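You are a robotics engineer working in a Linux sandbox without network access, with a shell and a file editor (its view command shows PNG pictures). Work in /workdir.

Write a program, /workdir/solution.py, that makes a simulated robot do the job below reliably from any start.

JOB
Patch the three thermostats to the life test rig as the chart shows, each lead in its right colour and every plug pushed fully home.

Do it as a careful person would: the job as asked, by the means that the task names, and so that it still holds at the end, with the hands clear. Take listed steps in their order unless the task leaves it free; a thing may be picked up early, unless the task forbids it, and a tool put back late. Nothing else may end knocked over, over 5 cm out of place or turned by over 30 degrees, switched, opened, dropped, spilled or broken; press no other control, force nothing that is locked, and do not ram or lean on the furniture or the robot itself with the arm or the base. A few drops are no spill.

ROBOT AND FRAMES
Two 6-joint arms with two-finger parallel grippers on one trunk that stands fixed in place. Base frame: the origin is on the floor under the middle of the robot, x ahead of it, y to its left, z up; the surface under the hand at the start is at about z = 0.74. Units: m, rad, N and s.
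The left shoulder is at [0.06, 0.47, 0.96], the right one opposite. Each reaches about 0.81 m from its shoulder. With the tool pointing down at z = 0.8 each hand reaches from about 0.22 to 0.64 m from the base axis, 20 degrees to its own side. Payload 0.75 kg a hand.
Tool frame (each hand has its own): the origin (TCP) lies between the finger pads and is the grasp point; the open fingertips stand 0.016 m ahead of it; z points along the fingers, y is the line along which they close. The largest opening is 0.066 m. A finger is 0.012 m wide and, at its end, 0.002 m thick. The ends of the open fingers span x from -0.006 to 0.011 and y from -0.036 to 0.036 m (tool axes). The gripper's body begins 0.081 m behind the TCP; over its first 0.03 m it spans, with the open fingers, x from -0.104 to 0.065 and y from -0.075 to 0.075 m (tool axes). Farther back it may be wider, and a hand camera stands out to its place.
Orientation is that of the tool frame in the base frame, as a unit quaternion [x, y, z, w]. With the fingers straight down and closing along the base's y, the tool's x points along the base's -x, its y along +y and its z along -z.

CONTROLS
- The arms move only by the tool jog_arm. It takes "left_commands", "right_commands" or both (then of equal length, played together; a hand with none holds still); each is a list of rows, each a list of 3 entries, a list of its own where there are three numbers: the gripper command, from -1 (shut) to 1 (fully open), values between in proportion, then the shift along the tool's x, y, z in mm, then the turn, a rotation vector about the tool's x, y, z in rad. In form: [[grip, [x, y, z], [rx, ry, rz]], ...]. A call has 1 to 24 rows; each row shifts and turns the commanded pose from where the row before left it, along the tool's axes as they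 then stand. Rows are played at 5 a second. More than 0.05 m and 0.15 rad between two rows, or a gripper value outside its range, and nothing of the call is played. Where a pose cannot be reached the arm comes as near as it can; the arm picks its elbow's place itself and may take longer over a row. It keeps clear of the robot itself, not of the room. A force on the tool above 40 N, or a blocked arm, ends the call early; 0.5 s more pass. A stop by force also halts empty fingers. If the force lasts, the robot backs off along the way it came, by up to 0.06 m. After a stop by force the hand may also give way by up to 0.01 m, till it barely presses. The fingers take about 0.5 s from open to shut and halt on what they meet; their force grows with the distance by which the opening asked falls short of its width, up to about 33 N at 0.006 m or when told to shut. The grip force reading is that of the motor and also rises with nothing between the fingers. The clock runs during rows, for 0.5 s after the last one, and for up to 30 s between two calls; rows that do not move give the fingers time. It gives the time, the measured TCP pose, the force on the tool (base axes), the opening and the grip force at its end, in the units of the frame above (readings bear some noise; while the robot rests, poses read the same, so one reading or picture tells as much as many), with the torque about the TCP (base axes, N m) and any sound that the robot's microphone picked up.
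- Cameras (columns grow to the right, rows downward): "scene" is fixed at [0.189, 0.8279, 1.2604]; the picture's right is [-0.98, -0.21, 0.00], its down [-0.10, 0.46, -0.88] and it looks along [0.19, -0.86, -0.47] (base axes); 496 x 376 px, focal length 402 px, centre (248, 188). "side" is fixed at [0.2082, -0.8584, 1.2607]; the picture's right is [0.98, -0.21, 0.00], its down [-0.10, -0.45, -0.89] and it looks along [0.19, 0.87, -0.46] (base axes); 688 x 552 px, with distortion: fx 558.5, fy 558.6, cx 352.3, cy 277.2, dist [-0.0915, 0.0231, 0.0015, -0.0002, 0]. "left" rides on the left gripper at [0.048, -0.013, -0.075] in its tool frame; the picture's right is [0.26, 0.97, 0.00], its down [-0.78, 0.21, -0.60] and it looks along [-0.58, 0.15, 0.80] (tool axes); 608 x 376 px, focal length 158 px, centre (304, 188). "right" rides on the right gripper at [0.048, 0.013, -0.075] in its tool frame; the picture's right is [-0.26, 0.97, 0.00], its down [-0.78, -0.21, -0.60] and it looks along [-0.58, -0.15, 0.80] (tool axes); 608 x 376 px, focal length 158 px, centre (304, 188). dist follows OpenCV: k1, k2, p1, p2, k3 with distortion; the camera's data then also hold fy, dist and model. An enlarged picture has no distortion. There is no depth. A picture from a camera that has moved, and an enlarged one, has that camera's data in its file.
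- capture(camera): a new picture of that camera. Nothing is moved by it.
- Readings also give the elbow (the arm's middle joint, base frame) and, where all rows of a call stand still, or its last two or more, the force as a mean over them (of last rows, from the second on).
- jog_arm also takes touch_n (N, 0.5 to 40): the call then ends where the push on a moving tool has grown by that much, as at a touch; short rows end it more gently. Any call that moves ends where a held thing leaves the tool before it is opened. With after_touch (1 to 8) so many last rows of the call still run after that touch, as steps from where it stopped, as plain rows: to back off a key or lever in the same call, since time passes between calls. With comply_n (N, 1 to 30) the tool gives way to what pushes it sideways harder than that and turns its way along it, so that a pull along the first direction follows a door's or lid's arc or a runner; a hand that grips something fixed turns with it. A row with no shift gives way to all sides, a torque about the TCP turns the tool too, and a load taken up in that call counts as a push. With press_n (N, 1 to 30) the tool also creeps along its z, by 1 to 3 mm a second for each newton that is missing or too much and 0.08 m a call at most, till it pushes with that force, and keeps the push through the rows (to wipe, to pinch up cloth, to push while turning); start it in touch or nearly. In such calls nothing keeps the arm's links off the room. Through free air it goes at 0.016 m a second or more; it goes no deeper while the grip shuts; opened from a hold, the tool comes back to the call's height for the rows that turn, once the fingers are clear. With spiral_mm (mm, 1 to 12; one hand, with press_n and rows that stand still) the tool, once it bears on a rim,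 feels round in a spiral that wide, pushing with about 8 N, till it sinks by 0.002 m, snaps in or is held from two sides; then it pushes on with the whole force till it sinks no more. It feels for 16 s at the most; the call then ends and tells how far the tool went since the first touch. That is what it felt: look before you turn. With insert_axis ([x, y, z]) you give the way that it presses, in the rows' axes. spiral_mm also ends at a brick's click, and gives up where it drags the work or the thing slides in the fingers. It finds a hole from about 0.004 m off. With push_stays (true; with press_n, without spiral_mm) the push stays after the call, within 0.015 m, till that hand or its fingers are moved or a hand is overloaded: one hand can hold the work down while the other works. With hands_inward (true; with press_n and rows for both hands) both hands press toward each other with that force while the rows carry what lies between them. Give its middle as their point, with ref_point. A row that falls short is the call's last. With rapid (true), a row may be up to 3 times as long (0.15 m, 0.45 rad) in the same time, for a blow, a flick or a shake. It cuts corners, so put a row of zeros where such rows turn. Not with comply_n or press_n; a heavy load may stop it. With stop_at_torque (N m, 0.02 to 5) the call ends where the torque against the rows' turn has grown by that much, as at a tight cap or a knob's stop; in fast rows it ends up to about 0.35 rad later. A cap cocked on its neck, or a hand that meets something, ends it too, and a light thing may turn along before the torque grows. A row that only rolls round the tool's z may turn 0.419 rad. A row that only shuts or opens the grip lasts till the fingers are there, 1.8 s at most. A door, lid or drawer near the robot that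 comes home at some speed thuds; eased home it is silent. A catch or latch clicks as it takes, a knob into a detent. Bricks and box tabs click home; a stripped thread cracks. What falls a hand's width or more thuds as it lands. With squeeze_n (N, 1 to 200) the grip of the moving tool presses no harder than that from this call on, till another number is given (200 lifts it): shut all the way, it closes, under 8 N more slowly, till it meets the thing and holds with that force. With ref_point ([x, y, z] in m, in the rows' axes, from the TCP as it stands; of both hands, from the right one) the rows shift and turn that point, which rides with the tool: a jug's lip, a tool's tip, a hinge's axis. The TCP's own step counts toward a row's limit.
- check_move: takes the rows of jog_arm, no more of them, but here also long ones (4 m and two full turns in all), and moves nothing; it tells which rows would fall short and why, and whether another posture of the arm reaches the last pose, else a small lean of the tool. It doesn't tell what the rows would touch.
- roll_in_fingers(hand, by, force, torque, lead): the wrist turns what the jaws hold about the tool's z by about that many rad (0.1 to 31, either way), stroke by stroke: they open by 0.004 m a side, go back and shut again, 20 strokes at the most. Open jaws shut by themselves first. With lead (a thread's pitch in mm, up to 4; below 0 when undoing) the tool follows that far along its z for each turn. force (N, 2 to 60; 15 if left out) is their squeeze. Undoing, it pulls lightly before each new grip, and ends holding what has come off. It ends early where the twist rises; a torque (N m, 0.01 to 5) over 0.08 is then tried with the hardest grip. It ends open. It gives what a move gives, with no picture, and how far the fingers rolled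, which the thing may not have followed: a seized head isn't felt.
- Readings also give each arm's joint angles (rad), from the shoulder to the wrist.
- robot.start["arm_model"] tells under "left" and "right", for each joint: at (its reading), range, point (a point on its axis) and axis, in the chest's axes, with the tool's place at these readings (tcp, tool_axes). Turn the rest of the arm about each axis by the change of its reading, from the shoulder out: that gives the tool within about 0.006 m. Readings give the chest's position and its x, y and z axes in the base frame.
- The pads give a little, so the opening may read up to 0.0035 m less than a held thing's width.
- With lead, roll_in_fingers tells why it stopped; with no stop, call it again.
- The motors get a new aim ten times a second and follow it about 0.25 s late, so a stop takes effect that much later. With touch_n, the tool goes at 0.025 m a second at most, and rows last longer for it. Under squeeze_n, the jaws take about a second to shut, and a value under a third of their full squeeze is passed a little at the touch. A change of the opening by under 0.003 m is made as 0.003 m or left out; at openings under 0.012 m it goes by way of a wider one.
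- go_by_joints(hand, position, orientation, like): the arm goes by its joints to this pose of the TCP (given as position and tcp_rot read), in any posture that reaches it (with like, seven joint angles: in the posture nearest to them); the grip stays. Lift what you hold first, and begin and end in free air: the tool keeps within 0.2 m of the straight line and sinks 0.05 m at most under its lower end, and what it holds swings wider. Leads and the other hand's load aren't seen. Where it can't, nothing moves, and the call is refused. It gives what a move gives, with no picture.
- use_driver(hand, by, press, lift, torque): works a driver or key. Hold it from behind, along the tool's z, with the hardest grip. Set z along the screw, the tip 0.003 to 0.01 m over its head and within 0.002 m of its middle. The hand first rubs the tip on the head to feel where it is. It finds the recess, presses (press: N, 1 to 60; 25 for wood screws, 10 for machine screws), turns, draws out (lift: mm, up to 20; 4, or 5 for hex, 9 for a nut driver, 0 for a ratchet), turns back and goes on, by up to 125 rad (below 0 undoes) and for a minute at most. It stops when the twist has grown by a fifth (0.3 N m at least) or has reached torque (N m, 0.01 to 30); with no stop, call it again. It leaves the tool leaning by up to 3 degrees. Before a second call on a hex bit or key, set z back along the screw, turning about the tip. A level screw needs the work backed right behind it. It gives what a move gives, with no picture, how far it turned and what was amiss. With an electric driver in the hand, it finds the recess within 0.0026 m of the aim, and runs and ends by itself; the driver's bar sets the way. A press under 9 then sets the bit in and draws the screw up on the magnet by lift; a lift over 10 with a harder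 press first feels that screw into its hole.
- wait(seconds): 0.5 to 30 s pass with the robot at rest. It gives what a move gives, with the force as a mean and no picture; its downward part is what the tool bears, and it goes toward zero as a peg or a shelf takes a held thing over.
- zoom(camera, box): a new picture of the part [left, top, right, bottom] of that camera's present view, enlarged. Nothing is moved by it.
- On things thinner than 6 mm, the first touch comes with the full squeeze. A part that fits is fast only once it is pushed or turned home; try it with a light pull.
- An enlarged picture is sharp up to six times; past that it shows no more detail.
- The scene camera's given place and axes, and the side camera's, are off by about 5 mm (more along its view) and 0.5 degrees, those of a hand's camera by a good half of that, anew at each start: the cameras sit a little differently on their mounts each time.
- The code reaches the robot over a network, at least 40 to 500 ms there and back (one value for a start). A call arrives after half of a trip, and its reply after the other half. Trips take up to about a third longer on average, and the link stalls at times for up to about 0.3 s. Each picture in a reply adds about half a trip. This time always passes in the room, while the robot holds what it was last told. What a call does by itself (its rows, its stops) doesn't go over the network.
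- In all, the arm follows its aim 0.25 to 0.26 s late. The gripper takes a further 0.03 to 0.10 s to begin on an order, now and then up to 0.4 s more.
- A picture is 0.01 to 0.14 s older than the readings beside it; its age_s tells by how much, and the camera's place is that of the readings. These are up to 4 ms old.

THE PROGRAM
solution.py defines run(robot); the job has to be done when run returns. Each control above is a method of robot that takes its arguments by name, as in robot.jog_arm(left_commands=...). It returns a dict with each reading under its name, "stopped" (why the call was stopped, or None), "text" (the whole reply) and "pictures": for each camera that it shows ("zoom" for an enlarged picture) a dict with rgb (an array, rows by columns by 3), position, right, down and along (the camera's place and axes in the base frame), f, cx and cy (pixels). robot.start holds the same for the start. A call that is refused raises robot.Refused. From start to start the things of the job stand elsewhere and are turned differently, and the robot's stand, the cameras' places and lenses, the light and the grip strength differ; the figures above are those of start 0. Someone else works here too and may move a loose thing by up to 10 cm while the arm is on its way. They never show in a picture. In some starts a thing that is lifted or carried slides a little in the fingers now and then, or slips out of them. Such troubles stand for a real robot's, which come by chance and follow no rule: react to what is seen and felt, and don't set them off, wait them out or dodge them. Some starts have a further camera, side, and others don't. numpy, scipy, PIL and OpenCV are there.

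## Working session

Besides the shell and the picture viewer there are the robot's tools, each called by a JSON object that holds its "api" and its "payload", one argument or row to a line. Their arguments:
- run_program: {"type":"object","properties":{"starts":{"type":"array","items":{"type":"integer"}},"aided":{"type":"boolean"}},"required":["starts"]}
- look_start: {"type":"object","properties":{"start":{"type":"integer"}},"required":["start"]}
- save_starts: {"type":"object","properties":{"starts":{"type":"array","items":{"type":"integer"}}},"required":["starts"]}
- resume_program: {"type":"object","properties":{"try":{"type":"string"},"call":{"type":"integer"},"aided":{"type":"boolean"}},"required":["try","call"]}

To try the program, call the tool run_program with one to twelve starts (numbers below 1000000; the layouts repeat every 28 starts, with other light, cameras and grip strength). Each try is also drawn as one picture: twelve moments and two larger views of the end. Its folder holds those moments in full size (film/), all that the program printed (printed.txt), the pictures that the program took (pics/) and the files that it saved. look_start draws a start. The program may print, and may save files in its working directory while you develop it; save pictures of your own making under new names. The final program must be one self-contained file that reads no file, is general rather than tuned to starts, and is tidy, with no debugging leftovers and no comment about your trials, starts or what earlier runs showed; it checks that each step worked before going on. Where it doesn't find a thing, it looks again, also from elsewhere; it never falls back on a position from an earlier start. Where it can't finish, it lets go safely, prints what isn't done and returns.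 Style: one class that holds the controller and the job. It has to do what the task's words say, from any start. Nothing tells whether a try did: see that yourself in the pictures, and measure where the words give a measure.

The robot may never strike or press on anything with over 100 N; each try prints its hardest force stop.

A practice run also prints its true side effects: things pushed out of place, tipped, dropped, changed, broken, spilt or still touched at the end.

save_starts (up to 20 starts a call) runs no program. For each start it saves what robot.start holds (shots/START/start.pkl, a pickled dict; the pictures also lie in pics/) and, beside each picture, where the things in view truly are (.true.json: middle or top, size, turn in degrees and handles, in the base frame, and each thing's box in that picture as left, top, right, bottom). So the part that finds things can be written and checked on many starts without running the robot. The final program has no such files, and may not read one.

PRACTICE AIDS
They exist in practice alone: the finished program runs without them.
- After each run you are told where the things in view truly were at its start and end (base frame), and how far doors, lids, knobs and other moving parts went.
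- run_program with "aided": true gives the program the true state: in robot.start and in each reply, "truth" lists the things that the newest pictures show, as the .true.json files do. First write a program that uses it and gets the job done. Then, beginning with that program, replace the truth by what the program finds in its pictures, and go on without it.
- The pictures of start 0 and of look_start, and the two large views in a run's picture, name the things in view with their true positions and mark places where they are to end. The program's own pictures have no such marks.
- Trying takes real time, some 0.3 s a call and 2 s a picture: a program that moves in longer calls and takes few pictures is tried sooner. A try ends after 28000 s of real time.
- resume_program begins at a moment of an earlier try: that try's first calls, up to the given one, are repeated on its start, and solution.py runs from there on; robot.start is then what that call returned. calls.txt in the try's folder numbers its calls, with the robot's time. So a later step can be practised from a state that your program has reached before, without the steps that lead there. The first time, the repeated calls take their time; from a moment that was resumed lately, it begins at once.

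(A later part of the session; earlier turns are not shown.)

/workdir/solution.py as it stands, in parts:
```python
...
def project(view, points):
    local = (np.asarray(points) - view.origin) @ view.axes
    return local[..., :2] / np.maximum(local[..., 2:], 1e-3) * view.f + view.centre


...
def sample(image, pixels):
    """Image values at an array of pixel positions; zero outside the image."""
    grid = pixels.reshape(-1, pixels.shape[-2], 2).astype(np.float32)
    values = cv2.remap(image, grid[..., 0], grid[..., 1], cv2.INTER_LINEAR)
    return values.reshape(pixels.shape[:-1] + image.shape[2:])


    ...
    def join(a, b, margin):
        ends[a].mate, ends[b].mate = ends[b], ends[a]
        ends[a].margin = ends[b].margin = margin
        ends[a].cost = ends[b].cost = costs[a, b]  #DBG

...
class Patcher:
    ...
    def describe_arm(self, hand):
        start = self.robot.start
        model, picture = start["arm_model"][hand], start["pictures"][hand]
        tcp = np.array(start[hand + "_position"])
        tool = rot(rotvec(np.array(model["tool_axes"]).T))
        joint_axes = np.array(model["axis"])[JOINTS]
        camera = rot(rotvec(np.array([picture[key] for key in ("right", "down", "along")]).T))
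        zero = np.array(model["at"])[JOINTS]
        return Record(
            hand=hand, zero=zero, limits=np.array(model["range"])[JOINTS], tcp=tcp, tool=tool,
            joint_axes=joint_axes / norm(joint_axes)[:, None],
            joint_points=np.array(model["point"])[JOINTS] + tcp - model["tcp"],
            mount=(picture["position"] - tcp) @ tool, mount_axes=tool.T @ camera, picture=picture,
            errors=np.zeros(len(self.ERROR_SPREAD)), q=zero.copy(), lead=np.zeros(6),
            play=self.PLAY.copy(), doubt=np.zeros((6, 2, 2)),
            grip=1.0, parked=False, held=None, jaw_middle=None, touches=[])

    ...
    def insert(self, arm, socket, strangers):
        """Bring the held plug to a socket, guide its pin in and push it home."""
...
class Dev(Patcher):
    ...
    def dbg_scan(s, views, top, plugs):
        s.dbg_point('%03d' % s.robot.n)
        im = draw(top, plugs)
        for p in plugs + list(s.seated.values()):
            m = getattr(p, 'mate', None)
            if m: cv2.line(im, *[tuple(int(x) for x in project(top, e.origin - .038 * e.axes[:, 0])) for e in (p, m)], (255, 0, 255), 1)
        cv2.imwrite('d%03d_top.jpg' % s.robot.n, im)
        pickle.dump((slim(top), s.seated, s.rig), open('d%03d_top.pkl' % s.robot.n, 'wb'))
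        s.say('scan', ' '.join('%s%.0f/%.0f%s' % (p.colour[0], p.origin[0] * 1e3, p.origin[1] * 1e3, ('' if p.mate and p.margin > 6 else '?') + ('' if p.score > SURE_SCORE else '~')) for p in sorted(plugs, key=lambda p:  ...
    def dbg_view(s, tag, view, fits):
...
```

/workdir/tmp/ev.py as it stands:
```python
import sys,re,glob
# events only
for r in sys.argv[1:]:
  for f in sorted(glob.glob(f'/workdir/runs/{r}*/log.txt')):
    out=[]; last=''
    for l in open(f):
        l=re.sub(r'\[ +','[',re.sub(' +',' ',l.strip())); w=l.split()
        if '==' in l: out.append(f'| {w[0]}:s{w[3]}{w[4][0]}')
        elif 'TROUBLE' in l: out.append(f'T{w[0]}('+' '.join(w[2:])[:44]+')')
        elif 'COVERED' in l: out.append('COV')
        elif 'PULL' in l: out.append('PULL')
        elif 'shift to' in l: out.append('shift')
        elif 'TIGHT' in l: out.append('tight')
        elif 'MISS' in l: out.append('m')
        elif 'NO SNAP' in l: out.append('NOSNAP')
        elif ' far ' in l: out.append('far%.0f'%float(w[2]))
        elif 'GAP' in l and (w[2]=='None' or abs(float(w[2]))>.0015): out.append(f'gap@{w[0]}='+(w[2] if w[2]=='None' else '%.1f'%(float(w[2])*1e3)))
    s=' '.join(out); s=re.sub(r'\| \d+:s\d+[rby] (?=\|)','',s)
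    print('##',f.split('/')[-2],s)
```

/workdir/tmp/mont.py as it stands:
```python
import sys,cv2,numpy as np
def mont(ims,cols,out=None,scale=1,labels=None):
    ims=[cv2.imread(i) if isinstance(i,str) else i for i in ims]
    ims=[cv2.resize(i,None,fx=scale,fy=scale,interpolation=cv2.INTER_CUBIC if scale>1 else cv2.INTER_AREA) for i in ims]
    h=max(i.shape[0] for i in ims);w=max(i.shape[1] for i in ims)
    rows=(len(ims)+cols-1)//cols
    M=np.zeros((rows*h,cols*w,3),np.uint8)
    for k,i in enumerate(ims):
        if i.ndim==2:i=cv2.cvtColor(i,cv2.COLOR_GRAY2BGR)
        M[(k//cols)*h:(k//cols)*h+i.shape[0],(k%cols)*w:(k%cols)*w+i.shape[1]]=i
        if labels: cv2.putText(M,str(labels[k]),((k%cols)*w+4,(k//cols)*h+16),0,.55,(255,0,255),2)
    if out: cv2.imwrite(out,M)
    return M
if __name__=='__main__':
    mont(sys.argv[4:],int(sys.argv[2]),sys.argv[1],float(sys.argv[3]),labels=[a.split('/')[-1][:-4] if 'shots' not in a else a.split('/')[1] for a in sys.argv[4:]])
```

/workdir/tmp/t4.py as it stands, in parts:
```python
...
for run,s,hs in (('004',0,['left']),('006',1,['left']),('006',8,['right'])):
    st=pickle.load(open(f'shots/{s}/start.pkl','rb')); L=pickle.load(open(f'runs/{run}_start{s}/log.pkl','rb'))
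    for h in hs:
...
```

{"api": "run_program", "payload": {
  "starts": [10,11,12,14,15,16,18,19]
}}

```text
start 10: the program ran to its end; ended at 988 s after 876 calls; force stops 3, the hardest at 40 N; side effects: none; picture: runs/028_start10/film.png
truly, at the start (base frame, m): red test lead middle [0.261, 0.234, 0.743]; red test plug middle [0.36, 0.247, 0.746], turned -94.0 degrees; red test plug middle [0.358, 0.209, 0.746], turned -94.0 degrees; blue test lead middle [0.354, 0.154, 0.743]; blue test plug middle [0.449, 0.187, 0.746], turned -82.0 degrees; blue test plug middle [0.454, 0.149, 0.746], turned -82.0 degrees; yellow test lead middle [0.314, 0.066, 0.743]; yellow test plug middle [0.408, 0.101, 0.746], turned -81.0 degrees; yellow test plug middle [0.414, 0.063, 0.746], turned -81.0 degrees; red test lead middle [0.359, -0.067, 0.743]; red test plug middle [0.458, -0.083, 0.746], turned -110.0 degrees; red test plug middle [0.445, -0.119, 0.746], turned -110.0 degrees; blue test lead middle [0.304, -0.236, 0.744]; blue test plug middle [0.372, -0.163, 0.746], turned -55.0 degrees; blue test plug middle [0.395, -0.194, 0.746], turned -54.0 degrees; yellow test lead middle [0.31, -0.023, 0.744]
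truly, at the end (base frame, m): red test lead middle [0.41, 0.186, 0.762]; red test plug middle [0.504, 0.244, 0.776], turned -90.0 degrees; red test plug middle [0.504, 0.128, 0.776], turned -90.0 degrees; blue test lead middle [0.41, 0.15, 0.76]; blue test plug middle [0.504, 0.208, 0.776], turned -90.0 degrees; blue test plug middle [0.504, 0.092, 0.776], turned -90.0 degrees; yellow test lead middle [0.41, 0.113, 0.76]; yellow test plug middle [0.504, 0.172, 0.776], turned -90.0 degrees; yellow test plug middle [0.504, 0.056, 0.776], turned -90.0 degrees; red test lead middle [0.411, -0.068, 0.76]; red test plug middle [0.504, -0.006, 0.776], turned -90.0 degrees; red test plug middle [0.504, -0.122, 0.776], turned -90.0 degrees; blue test lead middle [0.407, -0.116, 0.764]; blue test plug middle [0.504, -0.078, 0.776], turned -90.0 degrees; blue test plug middle [0.504, -0.158, 0.776], turned -91.0 degrees; yellow test lead middle [0.421, -0.098, 0.764]
seated 18 home 18 pulls 0 no snap 1 miss 9 troubles 0 shifts 1 real 1494 s

start 11: the program ran to its end; ended at 1298 s after 869 calls; force stops 2, the hardest at 40 N; side effects: none; picture: runs/028_start11/film.png
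truly, at the start (base frame, m): red test lead middle [0.332, 0.383, 0.743]; red test plug middle [0.432, 0.395, 0.746], turned -94.0 degrees; red test plug middle [0.429, 0.357, 0.746], turned -94.0 degrees; blue test lead middle [0.304, 0.265, 0.743]; blue test plug middle [0.403, 0.278, 0.746], turned -93.0 degrees; blue test plug middle [0.401, 0.24, 0.746], turned -93.0 degrees; yellow test lead middle [0.363, 0.114, 0.743]; yellow test plug middle [0.427, 0.191, 0.746], turned -51.0 degrees; yellow test plug middle [0.451, 0.162, 0.746], turned -51.0 degrees; red test lead middle [0.378, -0.025, 0.743]; red test plug middle [0.472, 0.009, 0.746], turned -82.0 degrees; red test plug middle [0.478, -0.029, 0.746], turned -82.0 degrees; blue test lead middle [0.29, -0.118, 0.743]; blue test plug middle [0.375, -0.064, 0.746], turned -69.0 degrees; blue test plug middle [0.388, -0.099, 0.746], turned -69.0 degrees; yellow test lead middle [0.381, 0.046, 0.743]
truly, at the end (base frame, m): red test lead middle [0.41, 0.285, 0.762]; red test plug middle [0.504, 0.344, 0.776], turned -90.0 degrees; red test plug middle [0.504, 0.228, 0.776], turned -90.0 degrees; blue test lead middle [0.41, 0.25, 0.76]; blue test plug middle [0.504, 0.308, 0.776], turned -90.0 degrees; blue test plug middle [0.504, 0.192, 0.776], turned -90.0 degrees; yellow test lead middle [0.41, 0.214, 0.761]; yellow test plug middle [0.504, 0.272, 0.776], turned -90.0 degrees; yellow test plug middle [0.504, 0.156, 0.776], turned -90.0 degrees; red test lead middle [0.414, 0.025, 0.76]; red test plug middle [0.504, 0.094, 0.776], turned -89.0 degrees; red test plug middle [0.504, -0.022, 0.776], turned -89.0 degrees; blue test lead middle [0.407, -0.017, 0.763]; blue test plug middle [0.504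, 0.022, 0.776], turned -90.0 degrees; blue test plug middle [0.504, -0.058, 0.776], turned -90.0 degrees; yellow test lead middle [0.416, -0.008, 0.762]
seated 18 home 18 pulls 1 no snap 1 miss 5 troubles 2 shifts 0 real 1686 s

start 12: the program ran to its end; ended at 1205 s after 1013 calls; force stops 16, the hardest at 40 N; side effects: none; picture: runs/028_start12/film.png
truly, at the start (base frame, m): red test lead middle [0.289, 0.185, 0.743]; red test plug middle [0.388, 0.198, 0.746], turned -94.0 degrees; red test plug middle [0.386, 0.16, 0.746], turned -94.0 degrees; blue test lead middle [0.425, 0.264, 0.743]; blue test plug middle [0.523, 0.24, 0.746], turned -115.0 degrees; blue test plug middle [0.507, 0.206, 0.746], turned -115.0 degrees; yellow test lead middle [0.375, 0.108, 0.743]; yellow test plug middle [0.474, 0.123, 0.746], turned -93.0 degrees; yellow test plug middle [0.473, 0.085, 0.746], turned -93.0 degrees; red test lead middle [0.387, -0.023, 0.743]; red test plug middle [0.488, -0.03, 0.746], turned -106.0 degrees; red test plug middle [0.477, -0.067, 0.746], turned -106.0 degrees; blue test lead middle [0.39, -0.09, 0.743]; blue test plug middle [0.487, -0.116, 0.746], turned -116.0 degrees; blue test plug middle [0.47, -0.15, 0.746], turned -116.0 degrees; yellow test lead middle [0.331, 0.035, 0.743]
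truly, at the end (base frame, m): red test lead middle [0.46, 0.236, 0.762]; red test plug middle [0.554, 0.294, 0.776], turned -90.0 degrees; red test plug middle [0.554, 0.178, 0.776], turned -90.0 degrees; blue test lead middle [0.46, 0.2, 0.76]; blue test plug middle [0.554, 0.258, 0.776], turned -90.0 degrees; blue test plug middle [0.554, 0.142, 0.776], turned -90.0 degrees; yellow test lead middle [0.46, 0.163, 0.761]; yellow test plug middle [0.554, 0.222, 0.776], turned -90.0 degrees; yellow test plug middle [0.554, 0.106, 0.776], turned -90.0 degrees; red test lead middle [0.461, -0.014, 0.76]; red test plug middle [0.554, 0.044, 0.776], turned -90.0 degrees; red test plug middle [0.554, -0.072, 0.776], turned -90.0 degrees; blue test lead middle [0.458, -0.068, 0.76]; blue test plug middle [0.554, -0.028, 0.776], turned -90.0 degrees; blue test plug middle [0.554, -0.108, 0.776], turned -90.0 degrees; yellow test lead middle [0.464, -0.068, 0.764]
seated 18 home 18 pulls 4 no snap 4 miss 11 troubles 1 shifts 0 real 1666 s

start 14: the program ran to its end; ended at 1438 s after 1026 calls; force stops 12, the hardest at 40 N; side effects: none; picture: runs/028_start14/film.png
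truly, at the start (base frame, m): red test lead middle [0.439, 0.352, 0.743]; red test plug middle [0.537, 0.334, 0.746], turned -111.0 degrees; red test plug middle [0.524, 0.299, 0.746], turned -111.0 degrees; blue test lead middle [0.321, 0.15, 0.743]; blue test plug middle [0.396, 0.217, 0.746], turned -59.0 degrees; blue test plug middle [0.416, 0.185, 0.746], turned -59.0 degrees; yellow test lead middle [0.405, 0.155, 0.747]; yellow test plug middle [0.504, 0.17, 0.746], turned -94.0 degrees; yellow test plug middle [0.501, 0.132, 0.746], turned -94.0 degrees; red test lead middle [0.438, -0.015, 0.748]; red test plug middle [0.536, -0.031, 0.746], turned -111.0 degrees; red test plug middle [0.522, -0.067, 0.746], turned -111.0 degrees; blue test lead middle [0.365, -0.115, 0.743]; blue test plug middle [0.466, -0.12, 0.746], turned -104.0 degrees; blue test plug middle [0.457, -0.157, 0.746], turned -104.0 degrees; yellow test lead middle [0.364, -0.012, 0.743]
truly, at the end (base frame, m): red test lead middle [0.461, 0.238, 0.758]; red test plug middle [0.554, 0.294, 0.776], turned -90.0 degrees; red test plug middle [0.554, 0.178, 0.776], turned -90.0 degrees; blue test lead middle [0.46, 0.199, 0.761]; blue test plug middle [0.554, 0.258, 0.776], turned -90.0 degrees; blue test plug middle [0.554, 0.142, 0.776], turned -90.0 degrees; yellow test lead middle [0.461, 0.162, 0.764]; yellow test plug middle [0.554, 0.222, 0.776], turned -90.0 degrees; yellow test plug middle [0.554, 0.106, 0.776], turned -90.0 degrees; red test lead middle [0.468, -0.033, 0.761]; red test plug middle [0.554, 0.044, 0.775], turned -91.0 degrees; red test plug middle [0.554, -0.072, 0.776], turned -90.0 degrees; blue test lead middle [0.458, -0.072, 0.759]; blue test plug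 middle [0.554, -0.028, 0.776], turned -90.0 degrees; blue test plug middle [0.554, -0.108, 0.776], turned -90.0 degrees; yellow test lead middle [0.465, -0.062, 0.763]
seated 18 home 18 pulls 3 no snap 3 miss 5 troubles 7 shifts 2 real 1864 s

start 15: the program ran to its end; ended at 1628 s after 1186 calls; force stops 5, the hardest at 40 N; side effects: none; picture: runs/028_start15/film.png
truly, at the start (base frame, m): red test lead middle [0.307, 0.291, 0.743]; red test plug middle [0.405, 0.313, 0.746], turned -89.0 degrees; red test plug middle [0.406, 0.275, 0.746], turned -89.0 degrees; blue test lead middle [0.29, 0.228, 0.743]; blue test plug middle [0.389, 0.21, 0.746], turned -111.0 degrees; blue test plug middle [0.375, 0.175, 0.746], turned -111.0 degrees; yellow test lead middle [0.39, 0.166, 0.743]; yellow test plug middle [0.489, 0.153, 0.746], turned -109.0 degrees; yellow test plug middle [0.478, 0.117, 0.746], turned -109.0 degrees; red test lead middle [0.384, -0.018, 0.743]; red test plug middle [0.484, -0.025, 0.746], turned -105.0 degrees; red test plug middle [0.474, -0.062, 0.746], turned -105.0 degrees; blue test lead middle [0.287, -0.151, 0.744]; blue test plug middle [0.373, -0.099, 0.746], turned -71.0 degrees; blue test plug middle [0.386, -0.135, 0.746], turned -70.0 degrees; yellow test lead middle [0.378, 0.045, 0.743]
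truly, at the end (base frame, m): red test lead middle [0.41, 0.235, 0.762]; red test plug middle [0.504, 0.294, 0.776], turned -90.0 degrees; red test plug middle [0.504, 0.178, 0.776], turned -90.0 degrees; blue test lead middle [0.41, 0.2, 0.759]; blue test plug middle [0.504, 0.258, 0.776], turned -90.0 degrees; blue test plug middle [0.504, 0.142, 0.776], turned -90.0 degrees; yellow test lead middle [0.41, 0.165, 0.761]; yellow test plug middle [0.504, 0.222, 0.776], turned -90.0 degrees; yellow test plug middle [0.504, 0.106, 0.776], turned -90.0 degrees; red test lead middle [0.411, -0.015, 0.759]; red test plug middle [0.504, 0.044, 0.776], turned -90.0 degrees; red test plug middle [0.504, -0.072, 0.776], turned -90.0 degrees; blue test lead middle [0.408, -0.069, 0.759]; blue test plug middle [0.504, -0.028, 0.776], turned -90.0 degrees; blue test plug middle [0.504, -0.108, 0.776], turned -90.0 degrees; yellow test lead middle [0.422, -0.066, 0.767]
seated 18 home 18 pulls 1 no snap 1 miss 3 troubles 11 shifts 12 real 2068 s

start 16: the program ran to its end; ended at 1562 s after 1099 calls; force stops 7, the hardest at 50 N; side effects: none; picture: runs/028_start16/film.png
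truly, at the start (base frame, m): red test lead middle [0.289, 0.303, 0.743]; red test plug middle [0.389, 0.309, 0.746], turned -98.0 degrees; red test plug middle [0.384, 0.271, 0.746], turned -98.0 degrees; blue test lead middle [0.268, 0.176, 0.743]; blue test plug middle [0.365, 0.204, 0.746], turned -85.0 degrees; blue test plug middle [0.368, 0.166, 0.746], turned -85.0 degrees; yellow test lead middle [0.316, 0.081, 0.743]; yellow test plug middle [0.406, 0.126, 0.746], turned -74.0 degrees; yellow test plug middle [0.416, 0.089, 0.746], turned -74.0 degrees; red test lead middle [0.358, -0.016, 0.744]; red test plug middle [0.457, -0.035, 0.746], turned -113.0 degrees; red test plug middle [0.441, -0.068, 0.746], turned -108.0 degrees; blue test lead middle [0.359, -0.135, 0.743]; blue test plug middle [0.458, -0.123, 0.746], turned -94.0 degrees; blue test plug middle [0.456, -0.161, 0.746], turned -94.0 degrees; yellow test lead middle [0.342, 0.017, 0.743]
truly, at the end (base frame, m): red test lead middle [0.411, 0.236, 0.759]; red test plug middle [0.504, 0.294, 0.776], turned -90.0 degrees; red test plug middle [0.504, 0.178, 0.776], turned -90.0 degrees; blue test lead middle [0.41, 0.2, 0.76]; blue test plug middle [0.504, 0.258, 0.776], turned -90.0 degrees; blue test plug middle [0.504, 0.142, 0.776], turned -90.0 degrees; yellow test lead middle [0.41, 0.164, 0.762]; yellow test plug middle [0.504, 0.222, 0.776], turned -90.0 degrees; yellow test plug middle [0.504, 0.106, 0.776], turned -90.0 degrees; red test lead middle [0.416, 0.004, 0.759]; red test plug middle [0.504, 0.044, 0.776], turned -91.0 degrees; red test plug middle [0.504, -0.072, 0.776], turned -90.0 degrees; blue test lead middle [0.408, -0.068, 0.76]; blue test plug middle [0.504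, -0.028, 0.776], turned -90.0 degrees; blue test plug middle [0.504, -0.108, 0.776], turned -90.0 degrees; yellow test lead middle [0.419, -0.067, 0.765]
seated 18 home 18 pulls 5 no snap 1 miss 6 troubles 6 shifts 3 real 2002 s

start 18: the program ran to its end; ended at 150 s after 129 calls; force stops 0; side effects: none; picture: runs/028_start18/film.png
truly, at the start (base frame, m): red test lead middle [0.456, 0.246, 0.743]; red test plug middle [0.55, 0.281, 0.746], turned -80.0 degrees; red test plug middle [0.556, 0.244, 0.746], turned -81.0 degrees; blue test lead middle [0.388, 0.146, 0.743]; blue test plug middle [0.484, 0.116, 0.746], turned -119.0 degrees; blue test plug middle [0.465, 0.082, 0.746], turned -119.0 degrees; yellow test lead middle [0.379, 0.024, 0.743]; yellow test plug middle [0.479, 0.028, 0.746], turned -99.0 degrees; yellow test plug middle [0.473, -0.009, 0.746], turned -99.0 degrees; red test lead middle [0.303, -0.097, 0.743]; red test plug middle [0.393, -0.14, 0.746], turned -126.0 degrees; red test plug middle [0.371, -0.171, 0.746], turned -126.0 degrees; blue test lead middle [0.3, -0.252, 0.743]; blue test plug middle [0.397, -0.225, 0.746], turned -85.0 degrees; blue test plug middle [0.4, -0.263, 0.746], turned -85.0 degrees; yellow test lead middle [0.386, -0.112, 0.747]
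truly, at the end (base frame, m): red test lead middle [0.456, 0.246, 0.743]; red test plug middle [0.55, 0.281, 0.746], turned -80.0 degrees; red test plug middle [0.556, 0.244, 0.746], turned -81.0 degrees; blue test lead middle [0.388, 0.146, 0.743]; blue test plug middle [0.484, 0.116, 0.746], turned -119.0 degrees; blue test plug middle [0.465, 0.082, 0.746], turned -119.0 degrees; yellow test lead middle [0.379, 0.024, 0.743]; yellow test plug middle [0.479, 0.028, 0.746], turned -99.0 degrees; yellow test plug middle [0.473, -0.009, 0.746], turned -99.0 degrees; red test lead middle [0.303, -0.097, 0.743]; red test plug middle [0.393, -0.14, 0.746], turned -126.0 degrees; red test plug middle [0.371, -0.171, 0.746], turned -126.0 degrees; blue test lead middle [0.3, -0.252, 0.743]; blue test plug middle [0.397, -0.225, 0.746], turned -85.0 degrees; blue test plug middle [0.4, -0.263, 0.746], turned -85.0 degrees; yellow test lead middle [0.386, -0.112, 0.747]
Stopped: the rig's sockets are not to be found
Not done: no plug is home in tab 1 of station A.
Not done: no plug is home in tab 2 of station A.
Not done: no plug is home in tab 3 of station A.
Not done: no plug is home in LIVE of station A.
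Not done: no plug is home in LOAD of station A.
Not done: no plug is home in COUNT of station A.
Not done: no plug is home in tab 1 of station B.
Not done: no plug is home in tab 2 of station B.
Not done: no plug is home in tab 3 of station B.
Not done: no plug is home in LIVE of station B.
Not done: no plug is home in LOAD of station B.
Not done: no plug is home in COUNT of station B.
Not done: no plug is home in tab 1 of station C.
Not done: no plug is home in tab 2 of station C.
Not done: no plug is home in tab 3 of station C.
Not done: no plug is home in LIVE of station C.
Not done: no plug is home in LOAD of station C.
Not done: no plug is home in COUNT of station C.
seated 0 home 0 pulls 0 no snap 0 miss 0 troubles 0 shifts 0 real 191 s

start 19: the program ran to its end; ended at 929 s after 817 calls; force stops 8, the hardest at 40 N; side effects: none; picture: runs/028_start19/film.png
truly, at the start (base frame, m): red test lead middle [0.28, 0.181, 0.743]; red test plug middle [0.35, 0.252, 0.746], turned -55.0 degrees; red test plug middle [0.372, 0.221, 0.746], turned -55.0 degrees; blue test lead middle [0.371, 0.213, 0.744]; blue test plug middle [0.47, 0.235, 0.746], turned -95.0 degrees; blue test plug middle [0.467, 0.197, 0.746], turned -95.0 degrees; yellow test lead middle [0.39, 0.114, 0.743]; yellow test plug middle [0.487, 0.089, 0.746], turned -116.0 degrees; yellow test plug middle [0.47, 0.055, 0.746], turned -116.0 degrees; red test lead middle [0.296, -0.118, 0.743]; red test plug middle [0.388, -0.08, 0.746], turned -78.0 degrees; red test plug middle [0.396, -0.117, 0.746], turned -78.0 degrees; blue test lead middle [0.316, -0.183, 0.743]; blue test plug middle [0.415, -0.165, 0.746], turned -91.0 degrees; blue test plug middle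 [0.414, -0.203, 0.746], turned -91.0 degrees; yellow test lead middle [0.38, -0.03, 0.743]
truly, at the end (base frame, m): red test lead middle [0.41, 0.185, 0.761]; red test plug middle [0.504, 0.244, 0.776], turned -90.0 degrees; red test plug middle [0.504, 0.128, 0.776], turned -90.0 degrees; blue test lead middle [0.41, 0.145, 0.76]; blue test plug middle [0.504, 0.208, 0.776], turned -90.0 degrees; blue test plug middle [0.504, 0.092, 0.776], turned -90.0 degrees; yellow test lead middle [0.411, 0.114, 0.759]; yellow test plug middle [0.504, 0.172, 0.776], turned -90.0 degrees; yellow test plug middle [0.504, 0.056, 0.776], turned -90.0 degrees; red test lead middle [0.411, -0.063, 0.76]; red test plug middle [0.504, -0.006, 0.776], turned -90.0 degrees; red test plug middle [0.504, -0.122, 0.776], turned -90.0 degrees; blue test lead middle [0.408, -0.118, 0.76]; blue test plug middle [0.504, -0.078, 0.776], turned -90.0 degrees; blue test plug middle [0.504, -0.158, 0.776], turned -90.0 degrees; yellow test lead middle [0.413, -0.116, 0.766]
seated 18 home 18 pulls 1 no snap 0 miss 2 troubles 0 shifts 0 real 1385 s
```

```bash
cd /workdir && cp solution.py tmp/sol_028.py && python3 tmp/ev.py 028 | sed 's/ far[0-9]*//g' | sed -E 's/\| [0-9]+:s[0-9]+[rby]( m)*( tight)?( m)* \|/|/g; s/\| [0-9]+:s[0-9]+[rby]( m)*( tight)?( m)* \|/|/g'; cat runs/028_start18/log.txt | cut -c1-200 | head -20; grep -h survey runs/02[58]_start*/log.txt | grep -v check | cut -c1-100; python3 tmp/mont.py tmp/m.png 2 0.7 runs/028_start{10,11,12,14,15,16,19}/end.jpg
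```

```text
## 028_start10 | 413:s12b NOSNAP gap@447=2.4 | 467:s13r shift | 778:s10b m
## 028_start11 | 250:s0r NOSNAP gap@283=2.1 | 386:s17y T392(the plug is not where it was) | 398:s17y COV PULL | 539:s14y T545(the plug is not where it was) | 774:s10b m
## 028_start12 | 43:s4b NOSNAP gap@80=5.0 | 101:s1b NOSNAP gap@136=3.5 | 157:s2y NOSNAP gap@191=3.0 | 252:s0r PULL | 271:s0r COV PULL | 521:s13r COV PULL | 597:s15r m NOSNAP gap@636=5.1 gap@651=4.5 gap@667=4.1 gap@682=1.7 | 850:s6r COV PULL T867(stopped in row 6 (right hand): the force on ) | 914:s9r m m gap@988=1.7
## 028_start14 | 82:s0r NOSNAP gap@118=3.4 | 216:s4b PULL | 235:s4b COV PULL | 294:s1b shift | 511:s17y tight COV PULL T546(no lead of the right colour is to be seen) T552(no lead of the right colour is to be seen) T558(no lead of the right colour is to be seen) T564(no lead of the right colour is to be seen) | 570:s17y tight T581(a finger stands on something beside the plug) T587(no lead of the right colour is to be seen) T593(no lead of the right colour is to be seen) | 599:s17y tight NOSNAP | 676:s6r shift | 875:s11y NOSNAP gap@909=3.6 | 929:s7y m
## 028_start15 | 82:s4b shift | 107:s4b shift | 438:s14y T440(the plug is not where it was) | 446:s14y COV PULL | 505:s13r shift COV T522(the lead cannot be pulled clear) | 528:s13r shift COV T544(the lead cannot be pulled clear) | 550:s13r T550(the lead cannot be pulled clear) | 556:s13r shift COV T572(the lead cannot be pulled clear) | 578:s13r shift COV T595(the lead cannot be pulled clear) | 601:s13r T601(the lead cannot be pulled clear) | 607:s13r shift COV T623(the lead cannot be pulled clear) | 629:s13r shift COV T644(the lead cannot be pulled clear) | 650:s13r T650(the lead cannot be pulled clear) | 656:s13r shift COV T672(the lead cannot be pulled clear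) | 678:s6r shift | 878:s11y shift | 905:s11y NOSNAP gap@941=2.1 | 1032:s13r shift | 1093:s15r
## 028_start16 | 121:s1b COV PULL T139(the left hand is held up on its way) | 184:s4b COV PULL | 655:s11y shift | 679:s11y COV PULL T697(stopped in row 9 (left hand): the force on t) | 703:s11y T710(the plug is not where it was) | 716:s8b PULL | 777:s10b T818(no lead of the right colour is to be seen) | 824:s11y tight NOSNAP gap@862=2.2 | 879:s7y tight m T932(the plug has come out of its socket) | 962:s6r shift T968(the plug is not where it was) | 974:s6r shift COV PULL | 997:s6r m m
## 028_start18
## 028_start19 | 663:s6r COV PULL | 720:s9r tight m
 13   far 10.117885635413078 [ -51.22   -5.59  -13.67 -259.87  530.62  524.88] [-1.89 17.86  2.95 -4.43  0.12  4.63] [-7.32  6.69 -4.65 -6.95  2.07  8.66] [ 0.85  0.61  1.52 -0.31  0.96  1.54] t: 13.4
 36 survey 0.06534376507053355 [33, 37] [518.22  99.89 775.92   1.15] 12
 72 survey 0.11018355271237357 [69, 78] [519.75  99.96 776.67   1.48] 12
108 survey 0.12607561892678432 [109, 119] [519.73 100.20 776.78   1.76] 12
114 checkpoint 114
114 scan b499/112 b480/78 y496/29 y490/-9 y498/-139 r407/-146 y480/-173 r385/-177 b413/-225 b416/-263 b450/-303 b463/-340 y398/-404?
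121 checkpoint 121
121 scan b499/111 b480/77 y495/26 y490/-12 y498/-141 r411/-150 y481/-175 r384/-177
127 checkpoint 127
127 scan b497/111 b478/77 y493/26?
 36 survey 0.08188208880002422 [46, 49] [514.69   1.84 776.87   3.48] 18
 36 survey 0.1303102241318514 [46, 50] [519.79 -50.65 778.33   0.01] 18
 36 survey 0.06629458045235272 [41, 51] [ 506.00 -104.86  774.99   -9.31] 18
 36 survey 0.1413989272518378 [41, 53] [564.81 -98.10 775.63  -1.93] 18
 36 survey 0.10259665098227294 [43, 50] [ 518.16 -100.68  778.37   -0.07] 18
 36 survey 0.06564158060571738 [51, 49] [515.32  -3.83 774.57  -7.14] 18
 36 survey 0.12765051780419437 [47, 57] [558.61 -52.78 774.45  -1.24] 18
 36 survey 0.08348614929508522 [50, 53] [558.19 -52.66 775.59  -3.69] 18
 36 survey 0.09767899140042044 [43, 50] [511.14 -45.54 774.58   5.49] 18
 36 survey 0.10225364481123014 [39, 53] [512.51 -50.00 776.63   5.91] 18
 36 survey 0.06534376507053355 [33, 37] [518.22  99.89 775.92   1.15] 12
 72 survey 0.11018355271237357 [69, 78] [519.75  99.96 776.67   1.48] 12
108 survey 0.12607561892678432 [109, 119] [519.73 100.20 776.78   1.76] 12
 36 survey 0.09199610523300598 [40, 55] [522.30 -94.46 776.00   8.66] 18
```

View /workdir/tmp/m.png

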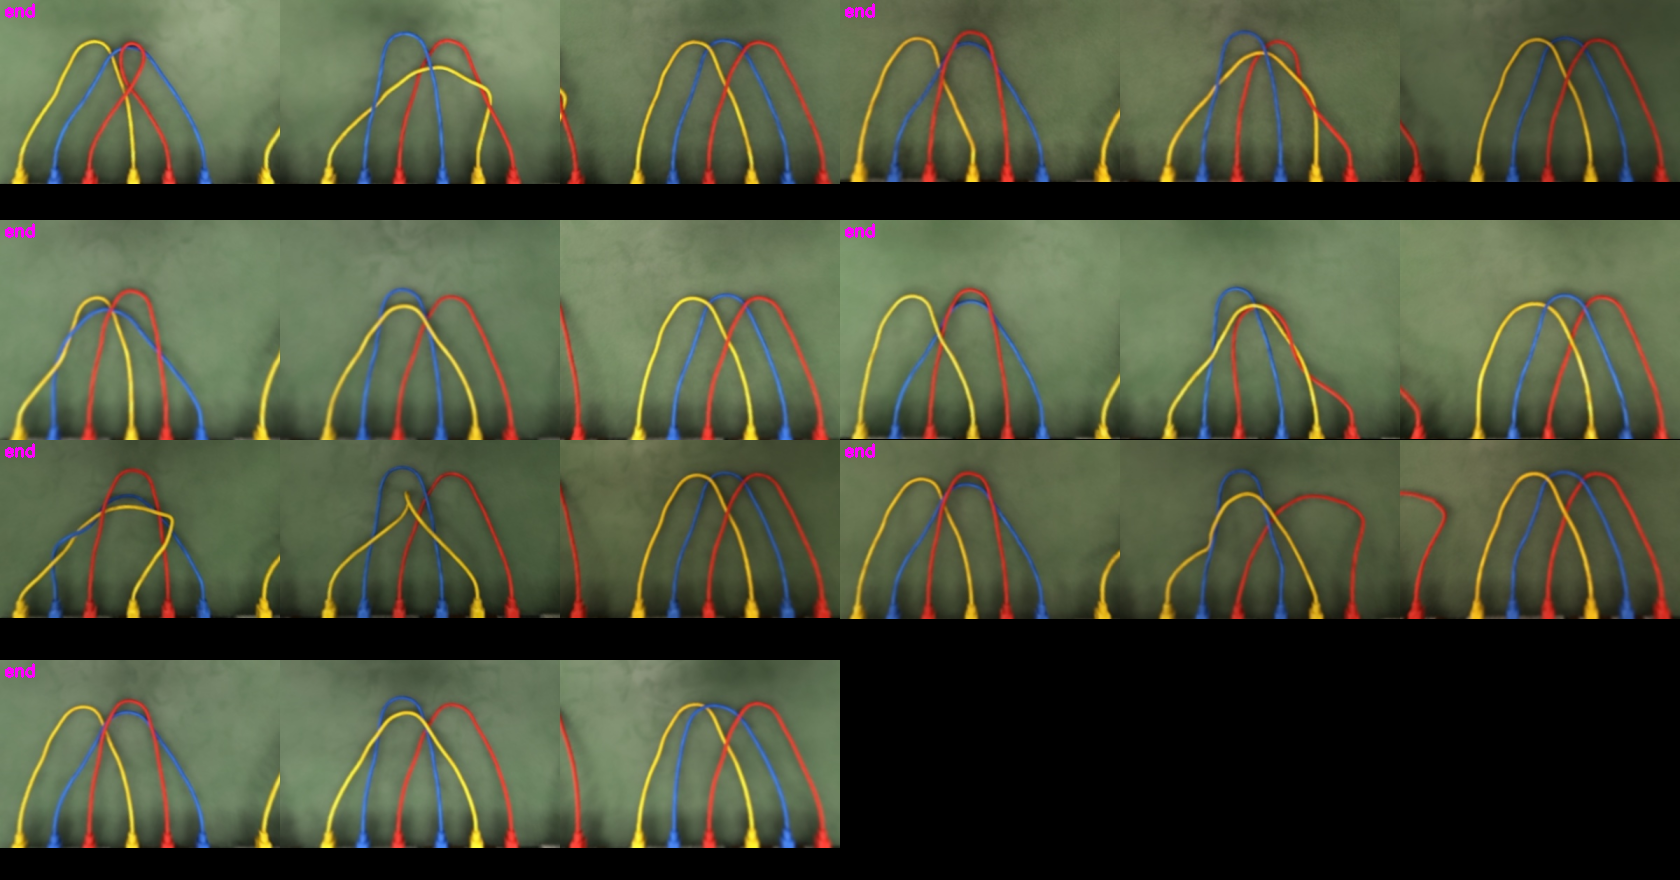

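```bash
cd /workdir && ls shots | tr '\n' ' '; python3 tmp/mont.py tmp/m.png 2 1 shots/18/pics/000_scene.png runs/028_start18/end.jpg 2>&1 | tail -1; ls shots/18/pics; sed -n 1,60p src/a_head.py
```

```text
0 1 10 11 12 13 14 15 16 17 18 19 2 20 21 22 23 24 25 26 27 3 4 5 6 7 8 9 000_left.json
000_left.png
000_left.true.json
000_right.json
000_right.png
000_right.true.json
000_scene.json
000_scene.png
000_scene.true.json
000_side.json
000_side.png
000_side.true.json
"""Patch three thermostats to the life test rig, using the hand cameras."""
from types import SimpleNamespace as Record

import cv2
import numpy as np
from scipy.optimize import least_squares
from scipy.spatial.transform import Rotation

HANDS = ("left", "right")
SIDE = {"left": 1, "right": -1}
COLOURS = ("red", "blue", "yellow")
EX, EY, EZ = np.eye(3)

# The rig: along its front, each station has tabs 1, 2, 3, then LIVE, LOAD, COUNT.
SOCKET_NAMES = ("tab 1", "tab 2", "tab 3", "LIVE", "LOAD", "COUNT")
RING_KINDS = ("white",) * 3 + COLOURS
SOCKET_OFFSETS = np.array([0.25 * station + step - 0.344 for station in range(3)
                           for step in (0, 0.036, 0.072, 0.116, 0.152, 0.188)])
SOCKET_HEIGHT = 0.036
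# The patch chart: for each station, the rig terminals of tabs 1, 2 and 3. A lead has its terminal's colour.
CHART = (("LIVE", "LOAD", "COUNT"), ("LIVE", "COUNT", "LOAD"), ("LOAD", "LIVE", "COUNT"))
RING_RADIUS = 0.009
BENCH_Z = 0.74
BENCH_DEPTH = 0.285

# A plug's frame has its origin where the pin leaves the body, and x along the pin.
PIN_LENGTH = 0.016
BODY_LENGTH = 0.030
PLUG_REAR = 0.038
HALF_WIDTH = 0.006
CABLE_LENGTH = 0.30
UNPAIRED_COST = 10.0
LYING_Z = BENCH_Z + HALF_WIDTH
SURE_SCORE = 0.72
# Where the pin is tried, one after the other: to the left of and above the first aim.
SEARCH = np.array([(0, 0), (0, 0.7), (0, -0.8), (0, 0), (1, 0.3), (-1, 0.3), (0, 1.6), (1, -0.7), (-1, -0.7),
                   (0, -1.8), (2, 0), (-2, 0)]) / 1000
HOME_GAP = 0.002

JOINTS = [0, 1, 3, 4, 5, 6]
FULL_OPENING = 0.066
FINGER_END = 0.016
# Seen from the hand camera, the fingers begin this far forward of the tool's axis.
FINGER_SLOPE = 0.40


def rot(vector):
    """Rotation matrices of one or many rotation vectors."""
    return Rotation.from_rotvec(vector).as_matrix()


def rotvec(matrix):
    return Rotation.from_matrix(matrix).as_rotvec()


def norm(vector):
    return np.linalg.norm(vector, axis=-1)


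def tool_axes(yaw=0.0, pitch=0.0, roll=0.0):
```

View /workdir/tmp/m.png

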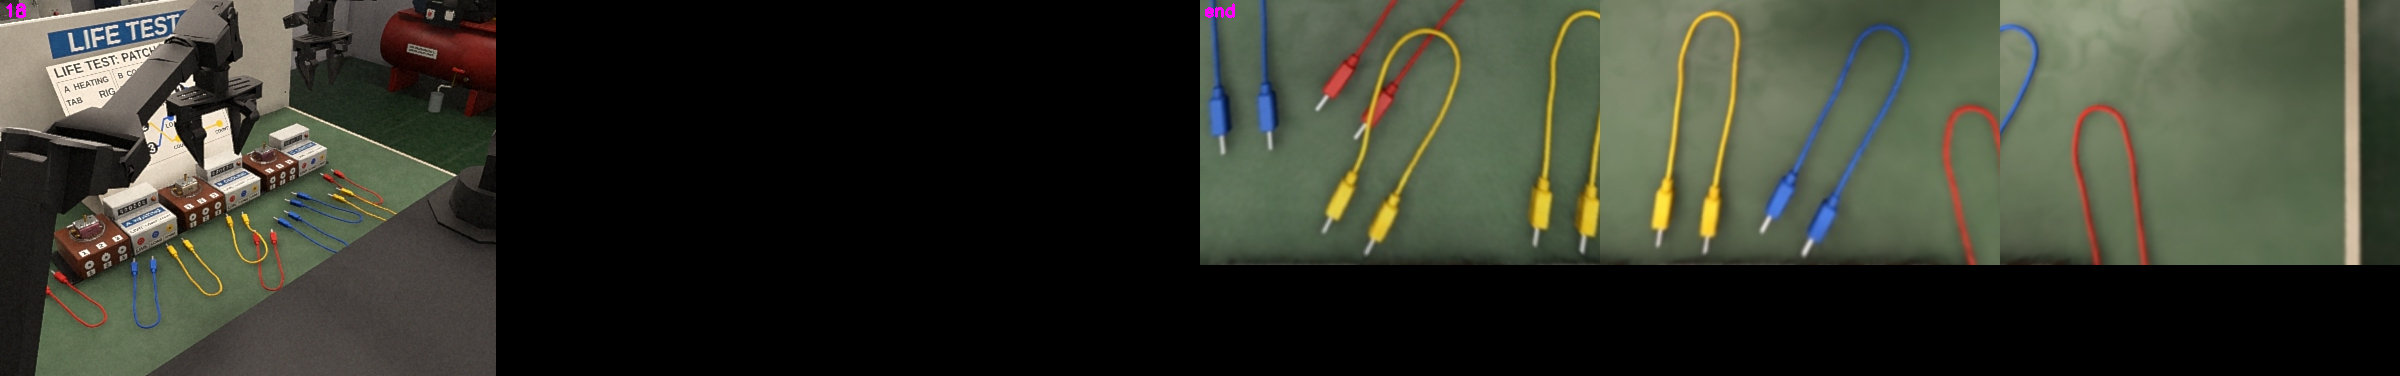

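```bash
cd /workdir && cat > tmp/lay.py <<'EOF'
import sys, json, pickle, glob; sys.path.insert(0,'/workdir')
from solution import *
ims=[]
for s in range(28):
    P=set()
    for f in glob.glob(f'shots/{s}/pics/*.true.json'):
        d=json.load(open(f)); d=d if isinstance(d,list) else d.get('things',d)
        for t in d:
            if 'plug' in t['name']: P.add((t['name'][0],)+tuple(np.round(t['middle'][:2],3)))
    P=sorted(P,key=lambda p:-p[2])
    print(s,len(P),' '.join('%s%.0f/%.0f'%(c,x*1e3,y*1e3) for c,x,y in P if x>0.492), '| y',P[0][2],P[-1][2])
    if s in (18,20,22,23,24,25,27,9):
        p=pickle.load(open(f'shots/{s}/start.pkl','rb'))['pictures']['scene']
        v=Record(origin=np.array(p['position']),axes=np.array([p['right'],p['down'],p['along']]).T,f=p['f'],centre=np.array([p['cx'],p['cy']])-.5)
        xs,ys=np.arange(.7,.22,-.002),np.arange(.55,-.6,-.002)
        g=np.stack(np.meshgrid(xs,ys,[.743],indexing='ij'),-1)[:,:,0]
        im=np.ascontiguousarray(sample(p['rgb'].astype(np.float32),project(v,g)).astype(np.uint8)[...,::-1])
        for y in np.arange(-.5,.51,.1): cv2.line(im,(int((.55-y)/.002),230),(int((.55-y)/.002),240-0*int(y==0)),(255,255,255),1+2*int(abs(y)<.01))
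        for x in (.515,.565): cv2.line(im,(0,int((.7-x)/.002)),(600,int((.7-x)/.002)),(255,0,255),1)
        cv2.putText(im,str(s),(5,20),0,.7,(0,255,255),2); ims.append(im)
cv2.imwrite('tmp/m.png',np.vstack([np.hstack(ims[k:k+2]) for k in range(0,8,2)]))
EOF
python3 tmp/lay.py
```

```text
Traceback (most recent call last):
  File "/workdir/tmp/lay.py", line 9, in <module>
    if 'plug' in t['name']: P.add((t['name'][0],)+tuple(np.round(t['middle'][:2],3)))
                                                                 ~^^^^^^^^^^
KeyError: 'middle'
```

View /workdir/tmp/m.png

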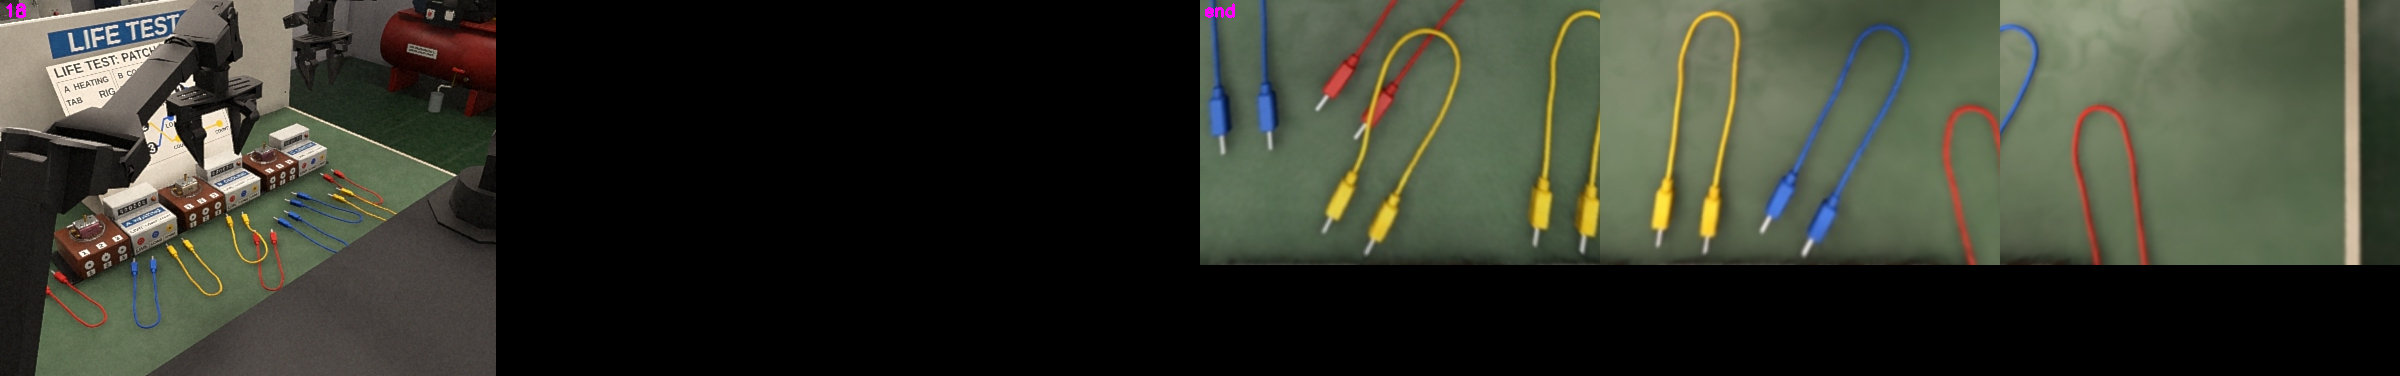

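```bash
cd /workdir && python3 -c "
import json; d=json.load(open('shots/18/pics/000_scene.true.json')); print(type(d), len(d), str(d)[:420])"
```

```text
<class 'dict'> 2 {'time_s': 0.0, 'things': [{'name': 'red test lead', 'centre': [0.456, 0.246, 0.743], 'corners': [[0.525, 0.277, 0.746], [0.396, 0.25, 0.742], [0.399, 0.224, 0.742], [0.532, 0.24, 0.746]], 'top_z': 0.746, 'box': [49, 282, 107, 328]}, {'name': 'red test plug', 'centre': [0.55, 0.281, 0.746], 'size': [0.012, 0.012, 0.054], 'yaw': -80.0, 'tilt': 90, 'foot_top_z': [0.74, 0.752]}, {'name': 'red test plug', 'centre': [0.55
```

```bash
cd /workdir && sed -i "s/t\['middle'\]/t['centre']/" tmp/lay.py && python3 tmp/lay.py
```

```text
0 10  | y 0.383 -0.106
1 10  | y 0.297 -0.137
2 10  | y 0.333 -0.136
3 10  | y 0.297 -0.13
4 10  | y 0.339 -0.1
5 10 b495/208 r528/-45 r529/-83 | y 0.308 -0.157
6 10  | y 0.324 -0.127
7 10  | y 0.257 -0.209
8 10  | y 0.403 -0.05
9 10 r498/262 r521/232 | y 0.262 -0.201
10 10  | y 0.247 -0.194
11 10  | y 0.395 -0.099
12 10 b523/240 b507/206 | y 0.24 -0.15
13 10  | y 0.293 -0.138
14 10 r537/334 r524/299 y504/170 y501/132 r536/-31 r522/-67 | y 0.334 -0.157
15 10  | y 0.313 -0.135
16 10  | y 0.309 -0.161
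17 10  | y 0.384 -0.103
18 10 r550/281 r556/244 | y 0.281 -0.263
19 10  | y 0.252 -0.203
20 10 r494/266 b532/219 b537/182 | y 0.303 -0.169
21 10 r506/255 r499/217 r499/-80 | y 0.255 -0.192
22 10  | y 0.317 -0.155
23 10 b525/174 b527/136 y497/82 y495/44 b522/-160 b532/-197 | y 0.274 -0.197
24 10  | y 0.289 -0.159
25 10  | y 0.258 -0.182
26 10 b516/230 b538/199 b494/-116 b501/-154 | y 0.288 -0.154
27 10  | y 0.303 -0.163
```

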